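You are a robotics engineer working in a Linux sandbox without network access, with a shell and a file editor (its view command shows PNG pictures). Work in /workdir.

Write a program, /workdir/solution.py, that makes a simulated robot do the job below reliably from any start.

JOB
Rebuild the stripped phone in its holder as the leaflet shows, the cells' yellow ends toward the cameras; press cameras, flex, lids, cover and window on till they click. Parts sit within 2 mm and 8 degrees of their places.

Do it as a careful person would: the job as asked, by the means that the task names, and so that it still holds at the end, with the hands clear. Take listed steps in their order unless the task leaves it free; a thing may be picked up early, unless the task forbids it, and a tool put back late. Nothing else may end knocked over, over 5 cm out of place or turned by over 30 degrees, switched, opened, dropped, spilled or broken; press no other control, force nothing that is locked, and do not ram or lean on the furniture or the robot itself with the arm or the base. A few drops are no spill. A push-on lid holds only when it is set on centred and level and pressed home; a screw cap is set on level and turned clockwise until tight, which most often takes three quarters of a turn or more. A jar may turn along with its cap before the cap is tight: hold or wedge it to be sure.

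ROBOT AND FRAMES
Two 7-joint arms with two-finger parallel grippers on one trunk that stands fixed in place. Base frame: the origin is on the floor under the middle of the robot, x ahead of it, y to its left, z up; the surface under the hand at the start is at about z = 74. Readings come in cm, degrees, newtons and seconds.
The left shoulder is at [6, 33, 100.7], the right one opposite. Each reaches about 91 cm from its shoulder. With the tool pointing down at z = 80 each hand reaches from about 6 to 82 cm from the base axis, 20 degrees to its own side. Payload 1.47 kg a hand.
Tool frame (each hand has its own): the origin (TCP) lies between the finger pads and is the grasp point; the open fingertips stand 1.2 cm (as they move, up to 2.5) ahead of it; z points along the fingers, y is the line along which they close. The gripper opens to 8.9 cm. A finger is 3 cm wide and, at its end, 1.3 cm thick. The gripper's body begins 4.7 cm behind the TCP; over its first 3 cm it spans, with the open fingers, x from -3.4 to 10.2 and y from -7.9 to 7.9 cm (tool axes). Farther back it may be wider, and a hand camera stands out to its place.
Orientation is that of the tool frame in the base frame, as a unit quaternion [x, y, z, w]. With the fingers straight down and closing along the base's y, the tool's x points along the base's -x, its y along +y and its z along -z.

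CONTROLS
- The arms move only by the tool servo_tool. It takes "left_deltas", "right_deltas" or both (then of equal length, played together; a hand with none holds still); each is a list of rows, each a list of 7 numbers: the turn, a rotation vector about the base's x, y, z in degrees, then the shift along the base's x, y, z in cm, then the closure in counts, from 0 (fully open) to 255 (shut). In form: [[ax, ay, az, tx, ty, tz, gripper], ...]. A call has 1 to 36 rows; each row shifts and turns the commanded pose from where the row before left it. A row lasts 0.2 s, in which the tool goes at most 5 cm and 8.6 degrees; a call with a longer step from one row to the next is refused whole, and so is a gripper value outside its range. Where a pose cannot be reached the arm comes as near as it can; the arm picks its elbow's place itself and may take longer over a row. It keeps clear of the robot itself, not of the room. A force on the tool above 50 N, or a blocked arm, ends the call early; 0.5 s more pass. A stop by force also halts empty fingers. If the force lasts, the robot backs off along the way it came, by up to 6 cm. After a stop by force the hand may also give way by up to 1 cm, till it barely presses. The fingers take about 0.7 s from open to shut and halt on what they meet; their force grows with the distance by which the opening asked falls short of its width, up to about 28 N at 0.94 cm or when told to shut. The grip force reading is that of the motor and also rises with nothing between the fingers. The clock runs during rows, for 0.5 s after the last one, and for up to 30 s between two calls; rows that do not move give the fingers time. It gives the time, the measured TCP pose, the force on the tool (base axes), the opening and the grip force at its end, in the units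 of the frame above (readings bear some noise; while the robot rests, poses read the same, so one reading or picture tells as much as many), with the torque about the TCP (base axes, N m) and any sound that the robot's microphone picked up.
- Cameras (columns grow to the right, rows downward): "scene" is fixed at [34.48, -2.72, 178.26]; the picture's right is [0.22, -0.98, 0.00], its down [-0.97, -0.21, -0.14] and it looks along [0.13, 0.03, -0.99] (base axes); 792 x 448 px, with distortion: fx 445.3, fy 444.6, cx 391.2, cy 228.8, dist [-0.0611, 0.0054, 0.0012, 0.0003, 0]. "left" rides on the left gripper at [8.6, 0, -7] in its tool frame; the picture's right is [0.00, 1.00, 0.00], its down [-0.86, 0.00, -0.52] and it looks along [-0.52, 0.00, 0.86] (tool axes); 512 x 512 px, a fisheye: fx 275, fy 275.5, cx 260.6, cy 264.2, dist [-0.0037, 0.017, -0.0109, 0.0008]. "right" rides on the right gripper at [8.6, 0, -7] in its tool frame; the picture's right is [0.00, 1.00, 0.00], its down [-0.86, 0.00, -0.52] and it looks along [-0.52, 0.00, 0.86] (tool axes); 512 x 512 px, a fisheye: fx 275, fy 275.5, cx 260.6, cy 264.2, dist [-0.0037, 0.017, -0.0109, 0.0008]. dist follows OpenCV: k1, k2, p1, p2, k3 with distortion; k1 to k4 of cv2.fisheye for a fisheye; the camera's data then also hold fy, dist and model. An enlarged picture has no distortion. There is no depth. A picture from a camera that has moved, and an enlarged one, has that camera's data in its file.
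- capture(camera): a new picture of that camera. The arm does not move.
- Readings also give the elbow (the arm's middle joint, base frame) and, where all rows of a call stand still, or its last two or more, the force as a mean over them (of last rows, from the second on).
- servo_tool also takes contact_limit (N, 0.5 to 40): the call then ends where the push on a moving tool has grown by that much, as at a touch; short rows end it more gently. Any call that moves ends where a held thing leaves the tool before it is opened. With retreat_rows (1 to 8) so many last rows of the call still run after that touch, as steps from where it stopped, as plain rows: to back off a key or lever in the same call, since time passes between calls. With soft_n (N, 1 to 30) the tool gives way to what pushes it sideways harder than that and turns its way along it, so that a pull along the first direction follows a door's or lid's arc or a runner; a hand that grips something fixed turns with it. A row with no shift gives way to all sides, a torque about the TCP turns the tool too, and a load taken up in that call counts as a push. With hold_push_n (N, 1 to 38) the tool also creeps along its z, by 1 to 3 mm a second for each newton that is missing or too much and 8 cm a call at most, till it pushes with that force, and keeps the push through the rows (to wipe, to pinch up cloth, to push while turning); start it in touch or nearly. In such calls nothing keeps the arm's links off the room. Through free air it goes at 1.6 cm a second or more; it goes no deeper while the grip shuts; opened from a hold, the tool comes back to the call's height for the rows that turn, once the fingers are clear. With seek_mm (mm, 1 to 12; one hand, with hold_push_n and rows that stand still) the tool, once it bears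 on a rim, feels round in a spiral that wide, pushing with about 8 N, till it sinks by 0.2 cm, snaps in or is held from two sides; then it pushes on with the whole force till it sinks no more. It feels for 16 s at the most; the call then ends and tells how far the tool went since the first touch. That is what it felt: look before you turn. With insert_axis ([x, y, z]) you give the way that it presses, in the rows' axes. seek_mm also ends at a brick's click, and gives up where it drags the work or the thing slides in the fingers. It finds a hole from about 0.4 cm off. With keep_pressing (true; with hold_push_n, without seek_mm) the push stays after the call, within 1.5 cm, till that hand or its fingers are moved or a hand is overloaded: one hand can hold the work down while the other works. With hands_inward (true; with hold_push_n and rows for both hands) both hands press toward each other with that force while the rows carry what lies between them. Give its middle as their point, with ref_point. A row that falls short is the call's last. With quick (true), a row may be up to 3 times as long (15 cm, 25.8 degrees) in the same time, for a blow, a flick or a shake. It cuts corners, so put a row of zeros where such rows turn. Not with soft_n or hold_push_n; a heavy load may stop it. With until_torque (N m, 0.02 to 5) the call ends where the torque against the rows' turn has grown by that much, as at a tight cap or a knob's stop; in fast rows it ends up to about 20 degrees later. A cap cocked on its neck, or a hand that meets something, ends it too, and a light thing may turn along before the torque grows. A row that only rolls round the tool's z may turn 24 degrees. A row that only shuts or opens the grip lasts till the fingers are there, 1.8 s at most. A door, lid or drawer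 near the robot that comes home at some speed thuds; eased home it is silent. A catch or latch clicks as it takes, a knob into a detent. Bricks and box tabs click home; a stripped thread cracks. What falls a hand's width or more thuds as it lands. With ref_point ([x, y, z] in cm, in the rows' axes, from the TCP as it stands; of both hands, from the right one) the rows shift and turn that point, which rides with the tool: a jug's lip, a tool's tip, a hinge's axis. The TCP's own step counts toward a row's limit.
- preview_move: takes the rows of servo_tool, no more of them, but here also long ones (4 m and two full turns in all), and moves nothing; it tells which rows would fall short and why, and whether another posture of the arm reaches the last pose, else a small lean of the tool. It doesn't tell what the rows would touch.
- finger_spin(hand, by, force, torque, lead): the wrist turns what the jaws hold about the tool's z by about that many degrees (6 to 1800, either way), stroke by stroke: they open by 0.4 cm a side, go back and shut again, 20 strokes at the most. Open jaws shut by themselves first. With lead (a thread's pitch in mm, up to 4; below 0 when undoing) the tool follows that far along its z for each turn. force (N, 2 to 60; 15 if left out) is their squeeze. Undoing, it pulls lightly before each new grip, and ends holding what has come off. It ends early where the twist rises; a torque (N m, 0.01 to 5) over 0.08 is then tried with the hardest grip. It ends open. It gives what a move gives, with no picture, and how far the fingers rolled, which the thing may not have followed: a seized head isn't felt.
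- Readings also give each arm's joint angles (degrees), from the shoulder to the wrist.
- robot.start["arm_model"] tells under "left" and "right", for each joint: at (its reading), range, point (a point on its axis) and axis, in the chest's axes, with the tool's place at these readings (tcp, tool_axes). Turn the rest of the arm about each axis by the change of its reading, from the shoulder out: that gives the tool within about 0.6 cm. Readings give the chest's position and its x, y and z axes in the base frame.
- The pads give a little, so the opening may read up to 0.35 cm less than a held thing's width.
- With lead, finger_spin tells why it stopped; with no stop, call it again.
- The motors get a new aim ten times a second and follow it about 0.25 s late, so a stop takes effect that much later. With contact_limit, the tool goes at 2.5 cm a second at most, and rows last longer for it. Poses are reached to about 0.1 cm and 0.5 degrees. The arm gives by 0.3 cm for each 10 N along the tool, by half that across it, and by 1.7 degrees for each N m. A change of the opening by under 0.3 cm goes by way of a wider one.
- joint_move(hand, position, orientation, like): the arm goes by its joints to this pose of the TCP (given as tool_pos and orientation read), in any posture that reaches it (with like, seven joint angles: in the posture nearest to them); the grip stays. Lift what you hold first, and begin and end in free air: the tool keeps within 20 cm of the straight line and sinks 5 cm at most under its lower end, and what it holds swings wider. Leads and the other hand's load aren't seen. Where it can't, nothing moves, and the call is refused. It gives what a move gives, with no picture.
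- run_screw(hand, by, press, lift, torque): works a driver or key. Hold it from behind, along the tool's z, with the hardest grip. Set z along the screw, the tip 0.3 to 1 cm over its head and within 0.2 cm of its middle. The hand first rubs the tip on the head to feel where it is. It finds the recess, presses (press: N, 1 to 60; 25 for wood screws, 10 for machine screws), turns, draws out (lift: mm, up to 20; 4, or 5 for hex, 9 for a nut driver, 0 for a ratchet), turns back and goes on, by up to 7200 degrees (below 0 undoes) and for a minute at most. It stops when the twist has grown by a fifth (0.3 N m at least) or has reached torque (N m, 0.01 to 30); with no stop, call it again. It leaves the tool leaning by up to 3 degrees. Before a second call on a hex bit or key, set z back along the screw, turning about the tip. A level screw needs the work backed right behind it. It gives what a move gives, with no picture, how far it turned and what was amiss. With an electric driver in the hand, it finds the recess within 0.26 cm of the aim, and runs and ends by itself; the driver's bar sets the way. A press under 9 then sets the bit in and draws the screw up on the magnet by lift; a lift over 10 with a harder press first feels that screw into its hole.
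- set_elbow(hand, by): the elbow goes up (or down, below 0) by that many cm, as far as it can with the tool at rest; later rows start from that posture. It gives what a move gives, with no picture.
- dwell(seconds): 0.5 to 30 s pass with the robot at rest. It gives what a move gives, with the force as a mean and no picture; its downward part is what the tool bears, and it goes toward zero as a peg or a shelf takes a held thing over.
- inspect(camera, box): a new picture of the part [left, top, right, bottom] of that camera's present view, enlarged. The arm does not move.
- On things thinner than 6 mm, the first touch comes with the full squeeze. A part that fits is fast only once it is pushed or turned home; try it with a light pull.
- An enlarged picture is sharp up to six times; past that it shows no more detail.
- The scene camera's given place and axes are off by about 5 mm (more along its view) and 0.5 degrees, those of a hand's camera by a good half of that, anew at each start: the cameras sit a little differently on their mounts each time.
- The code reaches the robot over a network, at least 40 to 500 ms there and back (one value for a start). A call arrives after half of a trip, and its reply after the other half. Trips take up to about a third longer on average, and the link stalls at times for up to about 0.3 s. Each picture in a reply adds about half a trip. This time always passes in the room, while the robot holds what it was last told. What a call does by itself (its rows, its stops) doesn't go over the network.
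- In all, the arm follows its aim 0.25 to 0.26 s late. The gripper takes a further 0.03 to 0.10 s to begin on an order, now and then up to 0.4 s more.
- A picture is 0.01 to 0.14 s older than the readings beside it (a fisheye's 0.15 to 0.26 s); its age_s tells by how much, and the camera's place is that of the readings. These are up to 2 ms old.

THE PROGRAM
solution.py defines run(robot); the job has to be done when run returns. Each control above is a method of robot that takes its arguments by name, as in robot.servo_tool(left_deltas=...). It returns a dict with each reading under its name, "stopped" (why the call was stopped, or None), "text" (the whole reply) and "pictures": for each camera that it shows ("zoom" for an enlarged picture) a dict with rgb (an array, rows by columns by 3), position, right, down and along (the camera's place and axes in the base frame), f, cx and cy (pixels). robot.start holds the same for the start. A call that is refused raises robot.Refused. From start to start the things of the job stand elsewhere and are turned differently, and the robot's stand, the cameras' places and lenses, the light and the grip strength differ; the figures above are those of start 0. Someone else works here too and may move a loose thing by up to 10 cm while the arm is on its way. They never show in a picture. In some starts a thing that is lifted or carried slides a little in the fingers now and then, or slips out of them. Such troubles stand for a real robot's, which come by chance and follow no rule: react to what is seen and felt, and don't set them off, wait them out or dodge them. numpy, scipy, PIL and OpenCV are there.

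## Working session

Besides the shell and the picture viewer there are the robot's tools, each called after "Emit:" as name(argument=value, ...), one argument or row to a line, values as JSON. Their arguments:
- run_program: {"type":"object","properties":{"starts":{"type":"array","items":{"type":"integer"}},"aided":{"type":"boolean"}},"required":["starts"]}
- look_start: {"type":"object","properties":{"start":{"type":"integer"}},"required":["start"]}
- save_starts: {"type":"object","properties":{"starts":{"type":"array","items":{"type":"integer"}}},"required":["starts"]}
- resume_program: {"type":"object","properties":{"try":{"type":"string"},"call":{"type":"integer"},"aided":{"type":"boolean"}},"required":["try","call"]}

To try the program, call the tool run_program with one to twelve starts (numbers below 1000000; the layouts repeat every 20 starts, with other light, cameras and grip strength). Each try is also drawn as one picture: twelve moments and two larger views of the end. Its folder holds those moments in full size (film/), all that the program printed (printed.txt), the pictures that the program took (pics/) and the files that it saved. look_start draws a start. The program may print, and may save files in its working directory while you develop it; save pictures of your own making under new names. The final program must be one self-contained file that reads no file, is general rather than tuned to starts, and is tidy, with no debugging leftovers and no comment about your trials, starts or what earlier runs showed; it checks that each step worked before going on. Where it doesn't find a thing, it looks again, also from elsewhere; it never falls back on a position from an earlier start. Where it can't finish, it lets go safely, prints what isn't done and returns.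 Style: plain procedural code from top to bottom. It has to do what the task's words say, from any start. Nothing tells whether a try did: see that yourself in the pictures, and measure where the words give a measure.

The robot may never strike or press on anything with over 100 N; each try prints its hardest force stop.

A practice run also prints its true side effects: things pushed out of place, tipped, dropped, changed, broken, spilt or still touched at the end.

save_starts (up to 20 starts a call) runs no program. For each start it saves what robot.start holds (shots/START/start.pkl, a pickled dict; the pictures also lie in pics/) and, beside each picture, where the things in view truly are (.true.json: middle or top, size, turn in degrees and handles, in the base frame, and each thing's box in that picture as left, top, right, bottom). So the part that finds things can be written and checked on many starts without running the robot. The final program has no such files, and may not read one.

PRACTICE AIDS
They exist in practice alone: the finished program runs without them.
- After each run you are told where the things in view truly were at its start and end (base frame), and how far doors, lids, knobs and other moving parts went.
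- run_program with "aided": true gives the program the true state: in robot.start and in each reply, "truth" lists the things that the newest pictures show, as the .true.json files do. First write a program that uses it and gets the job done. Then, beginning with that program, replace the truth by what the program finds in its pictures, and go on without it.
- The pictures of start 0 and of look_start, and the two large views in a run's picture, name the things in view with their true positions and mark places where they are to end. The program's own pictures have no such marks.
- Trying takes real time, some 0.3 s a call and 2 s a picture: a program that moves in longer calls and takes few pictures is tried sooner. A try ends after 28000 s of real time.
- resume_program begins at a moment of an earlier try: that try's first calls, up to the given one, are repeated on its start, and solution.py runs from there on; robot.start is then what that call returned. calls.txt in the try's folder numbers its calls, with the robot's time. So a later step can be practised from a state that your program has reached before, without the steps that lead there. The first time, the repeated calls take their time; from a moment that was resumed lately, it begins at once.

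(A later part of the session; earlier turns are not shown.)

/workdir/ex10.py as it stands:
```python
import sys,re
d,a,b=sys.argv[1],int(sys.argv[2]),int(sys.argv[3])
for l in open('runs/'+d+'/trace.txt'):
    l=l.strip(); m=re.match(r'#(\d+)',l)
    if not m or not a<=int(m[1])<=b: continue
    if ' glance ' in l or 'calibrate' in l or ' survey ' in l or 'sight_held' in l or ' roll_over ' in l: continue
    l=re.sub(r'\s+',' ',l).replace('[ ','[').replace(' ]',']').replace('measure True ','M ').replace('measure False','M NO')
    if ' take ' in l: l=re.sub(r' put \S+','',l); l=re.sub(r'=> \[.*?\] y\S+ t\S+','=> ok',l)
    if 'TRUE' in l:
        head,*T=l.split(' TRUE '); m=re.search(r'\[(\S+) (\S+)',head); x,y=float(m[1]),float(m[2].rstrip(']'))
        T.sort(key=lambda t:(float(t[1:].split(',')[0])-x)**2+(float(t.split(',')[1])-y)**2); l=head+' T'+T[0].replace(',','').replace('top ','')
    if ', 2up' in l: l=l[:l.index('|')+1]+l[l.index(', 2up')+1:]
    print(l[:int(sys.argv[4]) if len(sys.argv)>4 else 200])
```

```bash
cd /workdir && python3 ex10.py 029_start63 1185 1480 200 | head -40; echo; python3 ex10.py 029_start68 155 265 170;  python3 ex10.py 029_start68 470 590 190; grep REFUSED runs/029_start74/trace.txt runs/029_start65/trace.txt -h | sort -k5 | uniq -f3 | cut -c1-160 | head -5
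```

```text
#1189 take flex right take 180 off 0.00 w 1.0 room 0.55/0.13 depth 0.45 gap 0.32 lean 0 slant 0 => ok w 0.98 depth 0.51
#1193 DROP flex [-3.94 0.18]
#1195 look_for flex [44.59 -4.8 81.6]: flex 0.30 [44.5 -4.6] z2.5 T[44.5 -4.6 77.0] 77.40 y27 t2
#1200 M flex [45.72 -4.01 76.88] y26.9 t13.6 raised | 2up 0.51 z2.9 t14, 2down 0.62 z3.1 t5, 2side 0.61 z2.7 t16 T[44.5 -4.6 77.0] 77.40 y27 t2
#1207 take flex right take 180 off 0.00 w 1.0 room 0.24/0.00 depth 0.24 gap 0.00 lean 0 slant 8 => None w 0.53
#1214 M NO flex [45.72 -4.01 76.88] y26.9 t13.6 raised | 2up 0.42 z2.8 t15, 2down 0.36 z4.6 t18, 2side 0.58 z2.6 t12 T[44.5 -4.6 77.0] 77.40 y27 t2
#1220 M flex [44.53 -4.57 76.74] y27.4 t4.7 raised | 2up 0.62 z2.7 t5, 2down 0.47 z2.9 t7, 2side 0.58 z2.6 t13 T[44.5 -4.6 77.0] 77.40 y27 t2
#1227 press [-3.93 0.45] 3 drag [-2.5 -0.11 0.] clicks 0
#1227 slide_clear flex 0.49 [43.3 -4.6]
#1232 M flex [40.92 -4.47 75.87] y31.7 t29.1 raised | 2up 0.62 z1.9 t29, 2down 0.40 z2.0 t16, 2side 0.42 z1.5 t9 T[40.6 -4.7 76.0] 78.10 y26 t32
#1240 take flex right take 180 off 2.69 w 1.0 room 1.30/0.00 depth 1.30 gap 0.00 lean 0 slant 17 => ok w 1.03 depth 1.35
#1248 lay_down flex [35.46 -8.98 81.6] y120.0 t0.0
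#1256 M flex [36.78 -11.42 74.] y120.2 t0.0 flat | 2up 0.88 z-0.2 t3, 2down 0.23 z0.3 t3, 2side 0.58 z0.0 t6 T[36.9 -11.4 74.3] 74.50 y-60 t0
#1266 take flex right take 180 off 0.00 w 1.0 room 0.55/0.13 depth 0.45 gap 0.32 lean 0 slant 0 => ok w 0.99 depth 0.51
#1283 sight_seated flex [0.03 -0.04 0.13] y-0.2 t1.7 0.95
#1287 servo_tool heard: snap | stopped in row 19: TOUCH
#1288 press [-0.97 -0.] 12 drag None clicks 1
#1293 press [1.98 0.] 12 drag None clicks 1
#1298 press [-3.93 -0.] 12 drag None clicks 1
#1298 settle SETTLED flex True
#1308 M speaker lid [73.8 9.17 74.] y1.0 t0.0 flat | 2up 0.94 z0.2 t0 T[73.8 9.1 74.2] 74.40 y181 t0
#1319 take speaker lid left take 0 off -0.45 w 1.7 room 0.40/-0.02 depth 0.40 gap 0.42 lean 0 slant 0 => ok w 1.72 depth 0.40
#1332 sight_seated speaker lid [0. -0.01 0.14] y0.4 t0.6 0.96
#1336 servo_tool heard: snap | stopped in row 21: TOUCH
#1337 press [-5.05 -1.85] 12 drag None clicks 1
#1337 settle SETTLED speaker lid True
#1340 M copper lid [61.9 11.95 74.] y103.2 t0.0 flat | up 0.96 z0.1 t1 T[61.8 11.9 74.2] 74.40 y103 t0
#1348 take copper lid left take 0 off 0.00 w 2.2 room 0.45/-0.09 depth 0.45 gap 0.54 lean 0 slant 0 => ok w 2.23 depth 0.43
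#1361 sight_seated copper lid [-0.05 0.03 0.14] y0.3 t1.3 0.85
#1365 servo_tool heard: snap | stopped in row 22: TOUCH
#1366 press [3.65 -1.25] 12 drag None clicks 1
#1366 settle SETTLED copper lid True
#1372 M cover [57.39 -18.95 74.] y-19.9 t0.0 flat | up 0.89 z0.0 t0 T[57.3 -19.0 74.5] 75.00 y-20 t0
#1381 take cover right take 180 off 0.00 w 5.9 room 0.95/2.50 depth 0.60 gap 0.00 lean 0 slant 0 => ok w 5.93 depth 0.74
#1384 DROP cover [1.8 1.5]
#1386 look_for cover [50.23 -3.49 81.6]: cover 0.20 [48.9 -4.6] z-0.0; cover 0.17 [50.2 -0.2] z0.4 T[50.5 -0.4 76.3] 78.40 y4 t32
#1402 M NO cover [50.49 -0.67 74.73] y3.7 t12.1 raised | 2up 0.25 z0.8 t18, 2down 0.22 z0.8 t15 T[50.5 -0.4 76.3] 78.40 y4 t32
#1421 M cover [49.94 -0.61 75.61] y3.5 t29.1 raised | 2up 0.54 z1.6 t29, 2down 0.48 z1.6 t25 T[50.5 -0.4 76.3] 78.40 y4 t32
#1428 press [1.45 4.83] 3 drag [0.7 2.4 0.] clicks 0
#1428 slide_clear cover 0.49 [50.3 0.8]

#160 look_for front camera [39.13 -5.49 81.55]: front camera 0.40 [42.7 8.5] z-0.0; front camera on its side 0.28 [39.8 -5.7] z4.6; front camera 0.27 [39. -5.5] z3.5 T[39
#166 M NO front camera [42.72 8.45 73.95] y0.0 t0.0 raised | 2up 0.05 z0.1 t23, 2down 0.54 z-0.0 t32, 2side 0.56 z-0.3 t17 T[39.2 -5.4 77.4] 77.70 y-69 t0
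#205 M NO front camera [36.2 -24.47 73.95] y0.0 t0.0 raised | 2up 0.03 z-0.0 t20, 2down 0.02 z0.3 t18, 2side 0.03 z0.4 t28 T[39.2 -5.4 77.4] 77.70 y-69 t0
#224 M NO front camera [38.53 -12.28 73.95] y0.0 t0.0 raised | 2up 0.03 z0.1 t33, 2down 0.02 z-0.0 t31, 2side 0.02 z0.1 t2 T[39.2 -5.4 77.4] 77.70 y-69 t0
#248 M front camera [39.2 -5.39 77.27] y22.5 t1.8 raised | 2up 0.88 z3.3 t2, 2down 0.89 z3.3 t1, 2side 0.71 z3.2 t38 T[39.2 -5.4 77.4] 77.70 y-69 t0
#256 take front camera left take 90 off 0.00 w 0.9 room 0.64/0.00 depth 0.58 gap 0.00 lean 0 slant 0 => ok w 0.94 depth 0.56
#262 lay_down front camera [41.5 -14.93 81.55] y120.0 t0.0
#470 take motor right take 225 off 0.25 w 1.1 room 0.50/0.00 depth 0.45 gap 0.45 lean 0 slant 0 => ok w 1.08 depth 0.48
#474 DROP motor [-5.19 1.23]
#476 look_for motor [33.01 -3.66 81.55]: motor on its side 0.38 [32.4 -3.] z3.3; motor 0.35 [33.4 -3.7] z2.7; motor upside down 0.32 [38.5 1.] z-0.1 T[33.4 -3.7 77.1] 77.40 y-67 t0
#481 M motor [33.44 -3.63 76.97] y5.0 t1.9 raised | 2up 0.87 z3.0 t2, 2down 0.86 z3.0 t2, 2side 0.97 z7.5 t42 T[33.4 -3.7 77.1] 77.40 y-67 t0
#488 take motor right take 180 off 0.50 w 1.1 room 0.39/0.00 depth 0.39 gap 0.00 lean 0 slant 2 => None w 0.73
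#495 M motor [33.34 -3.56 76.91] y-3.6 t24.2 raised | 2up 0.88 z2.9 t24, 2down 0.89 z2.9 t25, 2side 0.47 z2.9 t30 T[33.4 -3.5 77.0] 77.60 y-69 t24
#502 servo_tool stopped in row 4: the held thing left the tool; the commanded pose is now the measured one
#502 take motor right take 270 off 0.00 w 1.1 room 0.24/0.00 depth 0.30 gap 0.00 lean 0 slant 1 => None w 0.70
#509 M motor [33.32 -2.94 76.59] y7.8 t1.4 raised | 2up 0.84 z2.6 t1, 2down 0.84 z2.6 t1, 2side 0.64 z2.7 t33 T[33.3 -3.0 76.9] 77.10 y-14 t0
#516 press [-5.19 1.98] 3 drag [-1.22 2.18 0.] clicks 0
#516 slide_clear motor 0.49 [32.7 -1.9]
#521 M motor [33.22 -2.85 76.7] y-0.3 t1.4 raised | 2up 0.93 z2.7 t1, 2down 0.91 z2.7 t2, 2side 0.67 z2.3 t31 T[33.3 -3.0 76.9] 77.10 y-11 t0
#528 take motor right take 315 off -1.00 w 1.1 room 0.43/0.00 depth 0.43 gap 0.00 lean 0 slant 1 => None w 0.63
#535 M motor [33.3 -2.87 76.74] y3.3 t1.3 raised | 2up 0.85 z2.7 t1, 2down 0.84 z2.8 t2, 2side 0.74 z2.1 t29 T[33.3 -3.0 76.9] 77.10 y-11 t0
#542 press [-5.2 2.07] 3 drag [-1.12 2.23 0.] clicks 0
#542 slide_clear motor 0.49 [32.7 -1.7]
#547 M motor [33.31 -2.89 76.62] y-9.3 t1.0 raised | 2up 0.94 z2.6 t1, 2down 0.93 z2.7 t1, 2side 0.64 z2.4 t34 T[33.3 -2.9 76.9] 77.10 y-13 t0
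#554 press [-5.2 2.05] 3 drag [-1.03 2.28 0.] clicks 0
#554 slide_clear motor 0.49 [32.8 -1.7]
#559 M motor [33.27 -3.02 76.56] y2.0 t1.3 raised | 2up 0.86 z2.6 t1, 2down 0.86 z2.6 t2, 2side 0.62 z2.4 t35 T[33.3 -3.0 76.9] 77.10 y-11 t0
#566 press [-5.24 1.9] 3 drag [-1.19 2.2 0.] clicks 0
#566 slide_clear motor 0.49 [32.7 -1.9]
#571 M motor on its side [33.11 -2.57 76.71] y110.2 t16.8 raised | 2up 0.60 z2.7 t20, 2down 0.76 z3.0 t34, 2side 0.94 z2.7 t17 T[33.2 -2.8 77.2] 78.00 y-43 t72
#579 take motor on its side right take 180 off 0.00 w 1.1 room 0.64/0.00 depth 0.60 gap 0.00 lean 0 slant 7 => ok w 1.09 depth 0.63
#585 lay_down motor on its side [31.5 5.07 81.55] y-140.0 t0.0
#590 M motor on its side [31.84 5.26 73.95] y40.1 t0.0 flat | 2up 0.53 z0.3 t34, 2down 0.63 z0.5 t26, 2side 0.87 z-0.0 t7 T[31.8 5.3 74.6] 75.30 y220 t90
   #519 REFUSED joint_move it found no way there; nothing moved left [ 16.6 -26.1  81.7] [  80.   34.    0.   95.   -0.   51. -100.]
   #523 REFUSED joint_move it found no way there; nothing moved left [ 16.6 -26.1  81.7] [  80.   34.    0.   95.   -0.   51. -145.]
   #522 REFUSED joint_move it found no way there; nothing moved left [ 16.6 -26.1  81.7] [ 80.  34.   0.  95.  -0.  51. 125.]
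   #520 REFUSED joint_move it found no way there; nothing moved left [ 16.6 -26.1  81.7] [80. 34.  0. 95. -0. 51. 35.]
   #518 REFUSED joint_move it found no way there; nothing moved left [ 16.6 -26.1  81.7] [80. 34.  0. 95. -0. 51. 80.]
```

```bash
cd /workdir && cat src/e_search.py
```

```text
# ---------------------------------------------------------------------------------------------
# Finding a thing in a picture
# ---------------------------------------------------------------------------------------------

DIRECTIONS = 8          # of edges, over half a turn
GLOSSY = ("glass", "lens", "gold")


def colour_table():
    """How well each of 32 x 32 x 32 colours goes with each named colour."""
    def opponent(rgb):
        light = np.mean(rgb, axis=-1) + 40.0
        red, green, blue = np.moveaxis(np.asarray(rgb, float), -1, 0)
        return np.stack([np.log(light) / 0.16, (red - green) / light / 0.085, ((red + green) / 2 - blue) / light / 0.11], -1)

    cube = opponent(np.moveaxis(np.mgrid[4:256:8, 4:256:8, 4:256:8], 0, -1).reshape(-1, 3))
    table = []
    for name, shades in COLOURS.items():
        line = opponent(np.concatenate([np.linspace(a, b, 12) for a, b in zip(shades, shades[1:])]))
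        usual = np.linspace(1.25, 0.5 if name in GLOSSY else 1.0, len(line)).clip(0, 1)
        table.append(np.max([w / (1 + np.square(cube - shade).sum(1) / 3) ** 2 for w, shade in zip(usual, line)], axis=0))
    return np.round(255 * np.array(table)).astype(np.uint8)


LIKENESS = colour_table()


def colour_index(rgb):
    level = np.clip(rgb, 0, 255).astype(np.int32) >> 3
    return (level[..., 0] << 10) + (level[..., 1] << 5) + level[..., 2]


def on_plane(view, pixels, z):
    """Where the rays through the pixels meet the level z."""
    flat = (np.asarray(pixels, float) - view["centre"]) / view["f"]
    rays = np.concatenate([flat, np.ones_like(flat[..., :1])], -1) @ view["pose"][:3, :3].T
    eye = view["pose"][:3, 3]
    return eye + rays * (z - eye[2]) / np.minimum(rays[..., 2:], -0.2)


def plan_of(view, z, low, high):
    """A rectangle of the level z as seen from straight above: its edges and its colours."""
    middle = np.r_[(low + high) / 2, z]
    scale = project(view, middle)[1]
    pitch = 0.05 if scale > 10 else 0.1
    size = np.maximum(((high - low) / pitch).astype(int), 8)
    corners = np.array([(0, 0), (1, 0), (1, 1), (0, 1)]) * size
    pixels = project(view, np.c_[low + corners * pitch, np.full(4, z)])[0]
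    warp = cv2.getPerspectiveTransform(pixels.astype(np.float32), corners[:, ::-1].astype(np.float32))
    shape = (int(size[1]), int(size[0]))
    soft = cv2.GaussianBlur(view["rgb"], (0, 0), max(0.35 * pitch * scale, 0.3))
    rgb = cv2.warpPerspective(soft, warp, shape, borderMode=cv2.BORDER_REPLICATE)
    seen = cv2.warpPerspective(np.ones(soft.shape[:2], np.uint8), warp, shape, flags=cv2.INTER_NEAREST)
    dx, dy = (cv2.Sobel(rgb, cv2.CV_32F, a, 1 - a, scale=1 / 8) for a in (0, 1))
    xx, yy, xy = (np.einsum("ijk,ijk->ij", a, b) for a, b in ((dx, dx), (dy, dy), (dx, dy)))
    power = (xx + yy) * np.float32(max(1.0, 1 / (pitch * scale)) ** 2)
    heading = (cv2.phase(xx - yy, 2 * xy) * np.float32(256 / (2 * np.pi))).astype(np.uint8)
    return dict(view=view, corner=np.r_[low, z], middle=middle, pitch=pitch, seen=seen, heading=heading,
                strong=(255 * power / (power + 120)).astype(np.uint8) * seen, colour=colour_index(rgb), layers={})


def plan_round(view, middle, half):
    return plan_of(view, middle[2], middle[:2] - half, middle[:2] + half)


def busy_plans(view, z, low, high):
    """A plan for each patch within the bounds that shows more than bare table."""
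    soft = cv2.GaussianBlur(view["rgb"], (0, 0), 1.0)
    rough = cv2.morphologyEx(soft, cv2.MORPH_GRADIENT, np.ones((3, 3), np.uint8)).max(2) > 16
    _, labels = cv2.connectedComponents(cv2.dilate(rough.astype(np.uint8), np.ones((7, 7), np.uint8)))
    for index, window in enumerate(ndimage.find_objects(labels)):
        pixels = np.argwhere(labels[window] == index + 1)[::5, ::-1] + (window[1].start, window[0].start)
        places = on_plane(view, pixels, z)[:, :2]
        places = places[((places > low) & (places < high)).all(1)]
        if len(places) > 20:
            yield plan_of(view, z, places.min(0) - 0.4, places.max(0) + 0.4)


def layer_of(plan, factor, index):
    """One direction of edges, or one colour, on a coarser grid; each cell holds the best near it."""
    if (factor, index) not in plan["layers"]:
        if index < DIRECTIONS:
            suits = np.maximum(np.cos(2 * np.pi * (np.arange(256) / 256 - index / DIRECTIONS)), 0) ** 2
            layer = cv2.multiply(plan["strong"], cv2.LUT(plan["heading"], (255 * suits).astype(np.uint8)), scale=1 / 255)
        else:
            layer = LIKENESS[index - DIRECTIONS].take(plan["colour"]) * plan["seen"]
        wide = 1 + (factor * 3 // 4 if index < DIRECTIONS else factor // 2) * 2
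        layer = cv2.dilate(cv2.blur(layer, (1 + factor // 8 * 2,) * 2), np.ones((wide, wide), np.uint8))
        plan["layers"][factor, index] = cv2.blur(layer, (factor + 1, factor + 1))[::factor, ::factor].copy()
    return plan["layers"][factor, index]


def guesses(name, tilts, step):
    """Orientations to try for a thing."""
    period = period_of(name)
    yaws = np.linspace(0, period, int(np.ceil(period / step)), endpoint=False)
    leans = [(tilt * np.cos(a), tilt * np.sin(a), 0) for tilt in tilts
             for a in np.linspace(0, 2 * np.pi, 1 + int(2.2 * np.sqrt(tilt)), endpoint=False)]
    return (turn(leans)[:, None] @ turn(yaws[:, None] * UP)).reshape(-1, 3, 3)


def templates(model, axes, sight, pitch, margin, shape):
    """For each orientation, the cells of the maps where the thing's edges and colours would show
    when its top's middle is at a given cell. Gives the cells' offsets and a sparse weighting."""
    edges, top = model["edges"], UP * model["height"]

    def flatten(points):
        points = np.einsum("tij,mj->tmi", axes, points)
        return (points - sight * points[..., 2:] / sight[2])[..., :2]

    tangents = flatten(edges[:, 1])
    direction = np.round((np.arctan2(tangents[..., 1], tangents[..., 0]) / np.pi + 0.5) * DIRECTIONS) % DIRECTIONS
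    facing = np.einsum("tij,i->tj", axes, sight)
    shown = (facing @ edges[:, 3].T > 0.2) & (facing @ edges[:, 4].T <= 0)
    _, colours, counts = np.unique(model["colours"], return_inverse=True, return_counts=True)
    by_colour = 1 / counts[colours] / len(counts)
    cells = np.round(flatten(np.r_[edges[:, 0], model["spots"]] - top) / pitch).clip(-margin, margin)
    layer = np.c_[direction, np.tile(colours + DIRECTIONS, (len(axes), 1))]
    offsets = ((layer * shape[1] + cells[..., 0]) * shape[2] + cells[..., 1]).astype(int)
    weights = np.c_[shown / (shown.sum(1, keepdims=True) + 1e-9), np.tile(by_colour, (len(axes), 1))]
    weights *= facing[:, 2:] > 0.3
    rows = 2 * np.arange(len(axes))[:, None] + (np.arange(offsets.shape[1]) >= len(edges))
    used, columns = np.unique(offsets, return_inverse=True)
    return used, sparse.csr_matrix((weights.ravel().astype(np.float32), (rows.ravel(), columns.ravel())))


def rough_poses(plan, name, tilts=(0,), count=3, allowed=None):
    """The best few matches of a thing's model in the plan, each with its merit."""
    model = MODELS[name]
    factor = 2 ** int(np.clip(np.log2(model["size"] / 9 / plan["pitch"]), 1, 4))
    pitch = plan["pitch"] * factor
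    margin = int(model["radius"] * 1.6 / pitch) + 2
    near = np.ones((int(2 * model["radius"] / pitch) | 1,) * 2, np.uint8)
    colours = [layer_of(plan, factor, DIRECTIONS + c) for c in np.unique(model["colours"])]
    likely = np.all([cv2.dilate(layer, near) > 60 for layer in colours], axis=0)
    if not likely.any() or np.hypot(*likely.shape) * pitch < 1.5 * model["radius"]:
        return []
    maps = np.array([layer_of(plan, factor, k) for k in range(DIRECTIONS)] + colours)
    cells = np.argwhere(likely & (cv2.blur(maps[:DIRECTIONS].max(0), near.shape) > 25))
    if allowed is not None:
        cells = cells[allowed(plan["corner"][:2] + cells * pitch)]
    if not len(cells):
        return []
    maps = np.pad(maps, ((0, 0), (margin, margin), (margin, margin))) / np.float32(255)
    axes = guesses(name, tilts, min(12.0, np.degrees(1.4 * pitch / model["radius"])))
    sight = unit(plan["view"]["pose"][:3, 3] - plan["middle"])
    used, weighting = templates(model, axes, sight, pitch, margin, maps.shape)
    starts = (cells[:, 0] + margin) * maps.shape[2] + cells[:, 1] + margin
    merit, which = [], []
    for chunk in np.array_split(starts, 1 + len(starts) * len(used) // 300000):
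        sums = weighting @ maps.ravel()[used[:, None] + chunk]
        both = sums[0::2] * sums[1::2]
        merit.append(both.max(0))
        which.append(both.argmax(0))
    merit, which = np.concatenate(merit), np.concatenate(which)
    found = []
    while len(found) < count and merit.max() > 0.2:
        best = merit.argmax()
        top = plan["corner"] + np.r_[cells[best] * pitch, 0]
        found.append((merit[best], pose_at(top - axes[which[best]][:, 2] * model["height"], axes=axes[which[best]])))
        merit[np.linalg.norm(cells - cells[best], axis=1) * pitch < 0.3 * model["size"]] = 0
    return found


def colour_match(view, model, pose, solids=()):
    """How well the picture's colours go with the thing's, from 0 to 1."""
    points = apply(pose, model["spots"])
    pixels = project(view, points)[0]
    solids = solids_of(model["blocks"], pose, -0.02) + view["fingers"] + list(solids)
    shown = in_picture(view, pixels) & ~hidden(points, view["pose"][:3, 3], solids)
    like = LIKENESS[model["colours"], colour_index(sample(view["rgb"], pixels[None])[0])] / 255
    each = [like[shown & (model["colours"] == c)].mean() for c in np.unique(model["colours"][shown])]
    return np.prod(each) ** (1 / len(each)) if each else 0.0
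```

```bash
cd /workdir && ls && wc -l src/*.py && cat build.sh
```

```text
__pycache__
an4.py
an5.py
ba.py
build.sh
calls.py
dev.py
ed.py
ex1.py
ex10.py
ex2.py
ex3.py
ex4.py
ex5.py
ex6.py
ex7.py
ex8.py
ex9.py
exp1.py
exp2.py
exp3.py
exp4.py
exp5.py
exp6.py
exp7.py
exp8.py
exp9.py
gba.py
layouts.py
lib0.py
mont.py
pics
pics.py
pics2.py
replay.py
rough.py
rp.py
runs
sh.sh
shots
show.py
solution.py
src
start0
summ.py
t1.py
t10.py
t11.py
t12.py
t13.py
t14.py
t15.py
t16.py
t17.py
t18.py
t19.py
t2.py
t20.py
t21.py
t22.py
t23.py
t24.py
t25.py
t26.py
t27.py
t28.py
t29.py
t3.py
t30.py
t31.py
t32.py
t33.py
t34.py
t35.py
t36.py
t37.py
t38.py
t39.py
t4.py
t40.py
t41.py
t42.py
t43.py
t44.py
t45.py
t46.py
t47.py
t5.py
t6.py
t7.py
t8.py
t9.py
tape.py
tmp
traces.py
   16 src/a_head.py
  143 src/b_shapes.py
  236 src/c_geometry.py
   99 src/d_fit.py
  175 src/e_search.py
  235 src/f_arm.py
  397 src/g_look.py
  337 src/h_handle.py
  115 src/i_place.py
  147 src/j_run.py
 1900 total
#!/bin/bash
# build.sh            -> final program
# build.sh dev [x.py] -> with tape, overrides and traces
cd /workdir
if [ "$1" = dev ]; then shift; cat src/*.py "$@" tape.py traces.py > solution.py; [ -n "$RESUME" ] && echo "RESUME = $RESUME" >> solution.py; else cat src/*.py > solution.py; fi
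python3 -m py_compile solution.py && wc -l solution.py
```

```bash
cd /workdir && cat src/a_head.py src/b_shapes.py
```

```text
"""Rebuild the stripped phone in its holder.

The hand cameras find the holder and the parts by matching shape models to the pictures. Each part
is gripped by its upper edge, lined up with its seat in pictures that show both, set down, pressed
where the job asks for it, and looked at again before the next one is fetched.

Lengths are in cm and angles in degrees. A pose is a 4 x 4 matrix. The phone's own frame has its
origin in the middle of its floor, x toward the cameras and z up.
"""
from functools import cache

import cv2
import numpy as np
from scipy import ndimage, sparse
from scipy.spatial.transform import Rotation

# ---------------------------------------------------------------------------------------------
# What the things look like
# ---------------------------------------------------------------------------------------------

# A shape is a list of blocks: (x, y, length, width, corner radius, foot, top, colour). A block
# whose foot is at its top is a print. The first block is the body.
SHAPES = {
    "cell": [
        (0, 0, 5.4, 2.4, 0, 0.02, 0.55, "black"),
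        (2.295, 0, 0.8, 2.4, 0, 0.55, 0.55, "yellow")],
    "front camera": [
        (0, 0, 0.9, 0.9, 0, 0.03, 0.5, "gold"),
        (0, 0, 0.68, 0.68, 0.34, 0.5, 0.5, "ring"),
        (0, 0, 0.556, 0.556, 0.278, 0.5, 0.5, "glass"),
        (0, 0, 0.2, 0.2, 0.1, 0.5, 0.5, "lens")],
    "earpiece": [
        (0, 0, 0.8, 1.6, 0, 0.025, 0.5, "white"),
        (0, 0, 0.3, 1.1, 0, 0.5, 0.5, "black")],
    "usb board": [
        (0, 0, 1.9, 1.9, 0, 0, 0.15, "blue"),
        (0.65, -0.15, 0.4, 0.9, 0, 0.15, 0.15, "gold"),
        (-0.5, 0, 0.88, 0.98, 0.12, 0.15, 0.5, "silver")],
    "main board": [
        (0, 0, 2.6, 3.2, 0, 0, 0.15, "green"),
        (-1.0, 0.95, 0.4, 0.9, 0, 0.15, 0.15, "gold"),
        (0.2, -0.3, 1.38, 1.88, 0, 0.15, 0.545, "silver"),
        (0.2, -0.3, 1.2, 1.7, 0, 0.545, 0.545, "green"),
        (0.2, -0.05, 0.9, 0.9, 0, 0.545, 0.545, "black"),
        (0.2, -0.83, 0.7, 0.4, 0, 0.545, 0.545, "black")],
    "zoom camera": [
        (0, 0, 1.2, 1.2, 0, 0.03, 0.7, "silver"),
        (0, 0, 0.91, 0.91, 0.455, 0.7, 0.7, "ring"),
        (0, 0, 0.744, 0.744, 0.372, 0.7, 0.7, "glass"),
        (0, 0, 0.27, 0.27, 0.135, 0.7, 0.7, "lens")],
    "wide camera": [
        (0, 0, 1.5, 1.5, 0, 0, 0.7, "black"),
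        (0, 0, 1.136, 1.136, 0.568, 0.7, 0.7, "ring"),
        (0, 0, 0.93, 0.93, 0.465, 0.7, 0.7, "glass"),
        (0, 0, 0.34, 0.34, 0.17, 0.7, 0.7, "lens")],
    "motor": [
        (0, 0, 1.1, 1.1, 0.55, 0.035, 0.5, "silver"),
        (0, 0, 0.6, 0.6, 0.3, 0.5, 0.5, "gold")],
    "loudspeaker": [
        (0, 0, 1.9, 1.4, 0, 0, 0.5, "black"),
        (0, 0, 1.41, 1.0, 0, 0.5, 0.5, "red")],
    "flex": [
        (0, 0, 7.4, 1.0, 0, 0.5, 0.55, "orange")],
    "speaker lid": [
        (0, 0, 2.2, 1.7, 0.12, 0, 0.4, "silver"),
        *[(0.239 * k, 0, 0.097, 0.995, 0, 0.4, 0.4, "black") for k in range(-3, 4)]],
    "copper lid": [
        (0, 0, 1.7, 2.2, 0.12, 0.015, 0.45, "copper")],
    "cover": [
        (0, 0, 12.8, 5.9, 0.55, 0.03, 0.95, "teal"),
        (4.44, 1.81, 3.39, 1.68, 0, 0.95, 0.95, None)],
    "window": [
        (0, 0, 3.76, 2.08, 0.4, 0, 0.4, "black"),
        *[(x, 0, d, d, d / 2, 0.4, 0.4, colour) for x in (-0.85, 0.85)
          for d, colour in ((1.196, "ring"), (0.978, "glass"), (0.36, "lens"))]],
    "holder": [
        (0, 0, 16.0, 9.6, 0.1, -2.6, -1.55, "grey"),
        *[(x, 0, 1.05, 3.37, 0, -1.55, -0.2, "black") for x in (-6.97, 6.97)],
        (0, 0, 12.79, 5.89, 0.53, -0.15, 0, "grey"),
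        *[(x, y, 0.526, 0.526, 0.263, -0.125, -0.12, "silver") for x in (-7, 7) for y in (-1, 1)]],
    "rest": [
        (0, 0, 5.0, 16.0, 0, 0, 0.3, "sky"),
        (0, -5.8, 3.6, 1.8, 0, 0.3, 1.1, "sky"),
        (0, 0, 3.0, 2.6, 0, 0.3, 1.1, "sky"),
        (0, 5.8, 2.6, 3.0, 0, 0.3, 1.1, "sky")],
}

# What more there is to see of a part that lies upside down.
UNDERSIDES = {
    "flex": [(x, 0, 0.55, 0.9, 0, 0.05, 0.5, "black") for x in (-3.425, 3.425)],
    "speaker lid": [(0, 0, 1.94, 1.44, 0, 0.4, 0.4, "silver")],
    "copper lid": [(0, 0, 1.44, 1.94, 0, 0.435, 0.435, "copper")],
    "cover": [(0, 0, 12.48, 5.58, 0.3, 0.92, 0.92, "teal")],
}

# The turn after which a thing looks and fits the same, where that is not half a turn.
SYMMETRY = {"cell": 360, "usb board": 360, "main board": 360, "cover": 360, "holder": 360, "rest": 360,
            "front camera": 90, "zoom camera": 90, "wide camera": 90, "motor": 1, "motor upside down": 1}

# The shades of each colour, from shadow to glare, in a picture balanced on the table's colour.
TABLE_COLOUR = np.array([165.0, 150.0, 120.0])
COLOURS = {
    "black": ((35, 34, 32), (105, 105, 103)),
    "glass": ((30, 29, 27), (200, 198, 188)),
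    "lens": ((45, 53, 92), (65, 75, 117), (130, 134, 152), (200, 200, 203)),
    "ring": ((80, 79, 75), (225, 226, 222)),
    "grey": ((90, 95, 100), (200, 200, 205)),
    "silver": ((155, 152, 142), (255, 255, 250)),
    "white": ((185, 182, 170), (255, 252, 238)),
    "yellow": ((195, 160, 40), (216, 181, 45), (240, 215, 115)),
    "gold": ((150, 112, 30), (215, 172, 55), (230, 220, 120), (235, 237, 195)),
    "copper": ((155, 100, 55), (218, 160, 98), (225, 212, 158)),
    "orange": ((180, 100, 36), (220, 123, 43), (210, 155, 115)),
    "red": ((150, 45, 38), (200, 63, 54), (205, 110, 104)),
    "green": ((42, 90, 52), (55, 120, 68), (112, 143, 113)),
    "blue": ((40, 68, 125), (52, 86, 155), (100, 118, 160)),
    "teal": ((18, 62, 60), (42, 108, 104), (62, 155, 150), (110, 170, 165)),
    "sky": ((65, 115, 165), (100, 155, 210)),
    "table": ((115, 104, 83), (205, 187, 150)),
}

# Pockets in the phone's floor: x, y, length, width. Their walls have a lead-in.
POCKETS = {
    "left cell": (-0.95, 1.375, 5.46, 2.46),
    "right cell": (-0.95, -1.375, 5.46, 2.46),
    "front camera": (5.55, -2.05, 0.96, 0.96),
    "earpiece": (5.6, -0.2, 0.86, 1.66),
    "usb board": (-5.05, 0.15, 1.96, 1.96),
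    "main board": (3.45, -0.95, 2.66, 3.26),
    "zoom camera": (3.55, 1.82, 1.26, 1.26),
    "wide camera": (5.25, 1.82, 1.56, 1.56),
    "motor": (-5.2, 2.0, 1.16, 1.16),
    "loudspeaker": (-5.05, -1.85, 1.96, 1.46),
}
WALL_UPRIGHT, WALL_TOP, WALL_LEAD = 0.137, 0.212, 0.12
FLOOR_HEIGHT = 2.6      # of the phone's floor over the table

# The leaflet's steps in their order: the part, and where its foot is to be.
SEATS = {
    "left cell": ("cell", (-0.95, 1.375, 0.02)),
    "right cell": ("cell", (-0.95, -1.375, 0.02)),
    **{name: (name, (*POCKETS[name][:2], 0.02)) for name in (
        "front camera", "earpiece", "usb board", "main board", "zoom camera", "wide camera", "motor", "loudspeaker")},
    "flex": ("flex", (-0.975, 0, 0.15)),
    "speaker lid": ("speaker lid", (-5.05, -1.85, 0.28)),
    "copper lid": ("copper lid", (3.65, -1.25, 0.18)),
    "cover": ("cover", (0, 0, 0)),
    "window": ("window", (4.44, 1.81, 0.87)),
}
CLICKING = ("front camera", "zoom camera", "wide camera", "flex", "speaker lid", "copper lid", "cover", "window")

# Beside the holder's shape, the fingers must clear the pockets' walls and the tabs that fix it.
FIXTURES = [(0, 0, 12.8, 5.9, 0, 0, WALL_TOP, None), (0, 0, 2.4, 14.4, 0, -2.6, -2.3, None),
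            (0, 0, 0.9, 12.9, 0, -2.6, -1.9, None)]

UP = np.array([0.0, 0.0, 1.0])
NONE = np.zeros(3)
```

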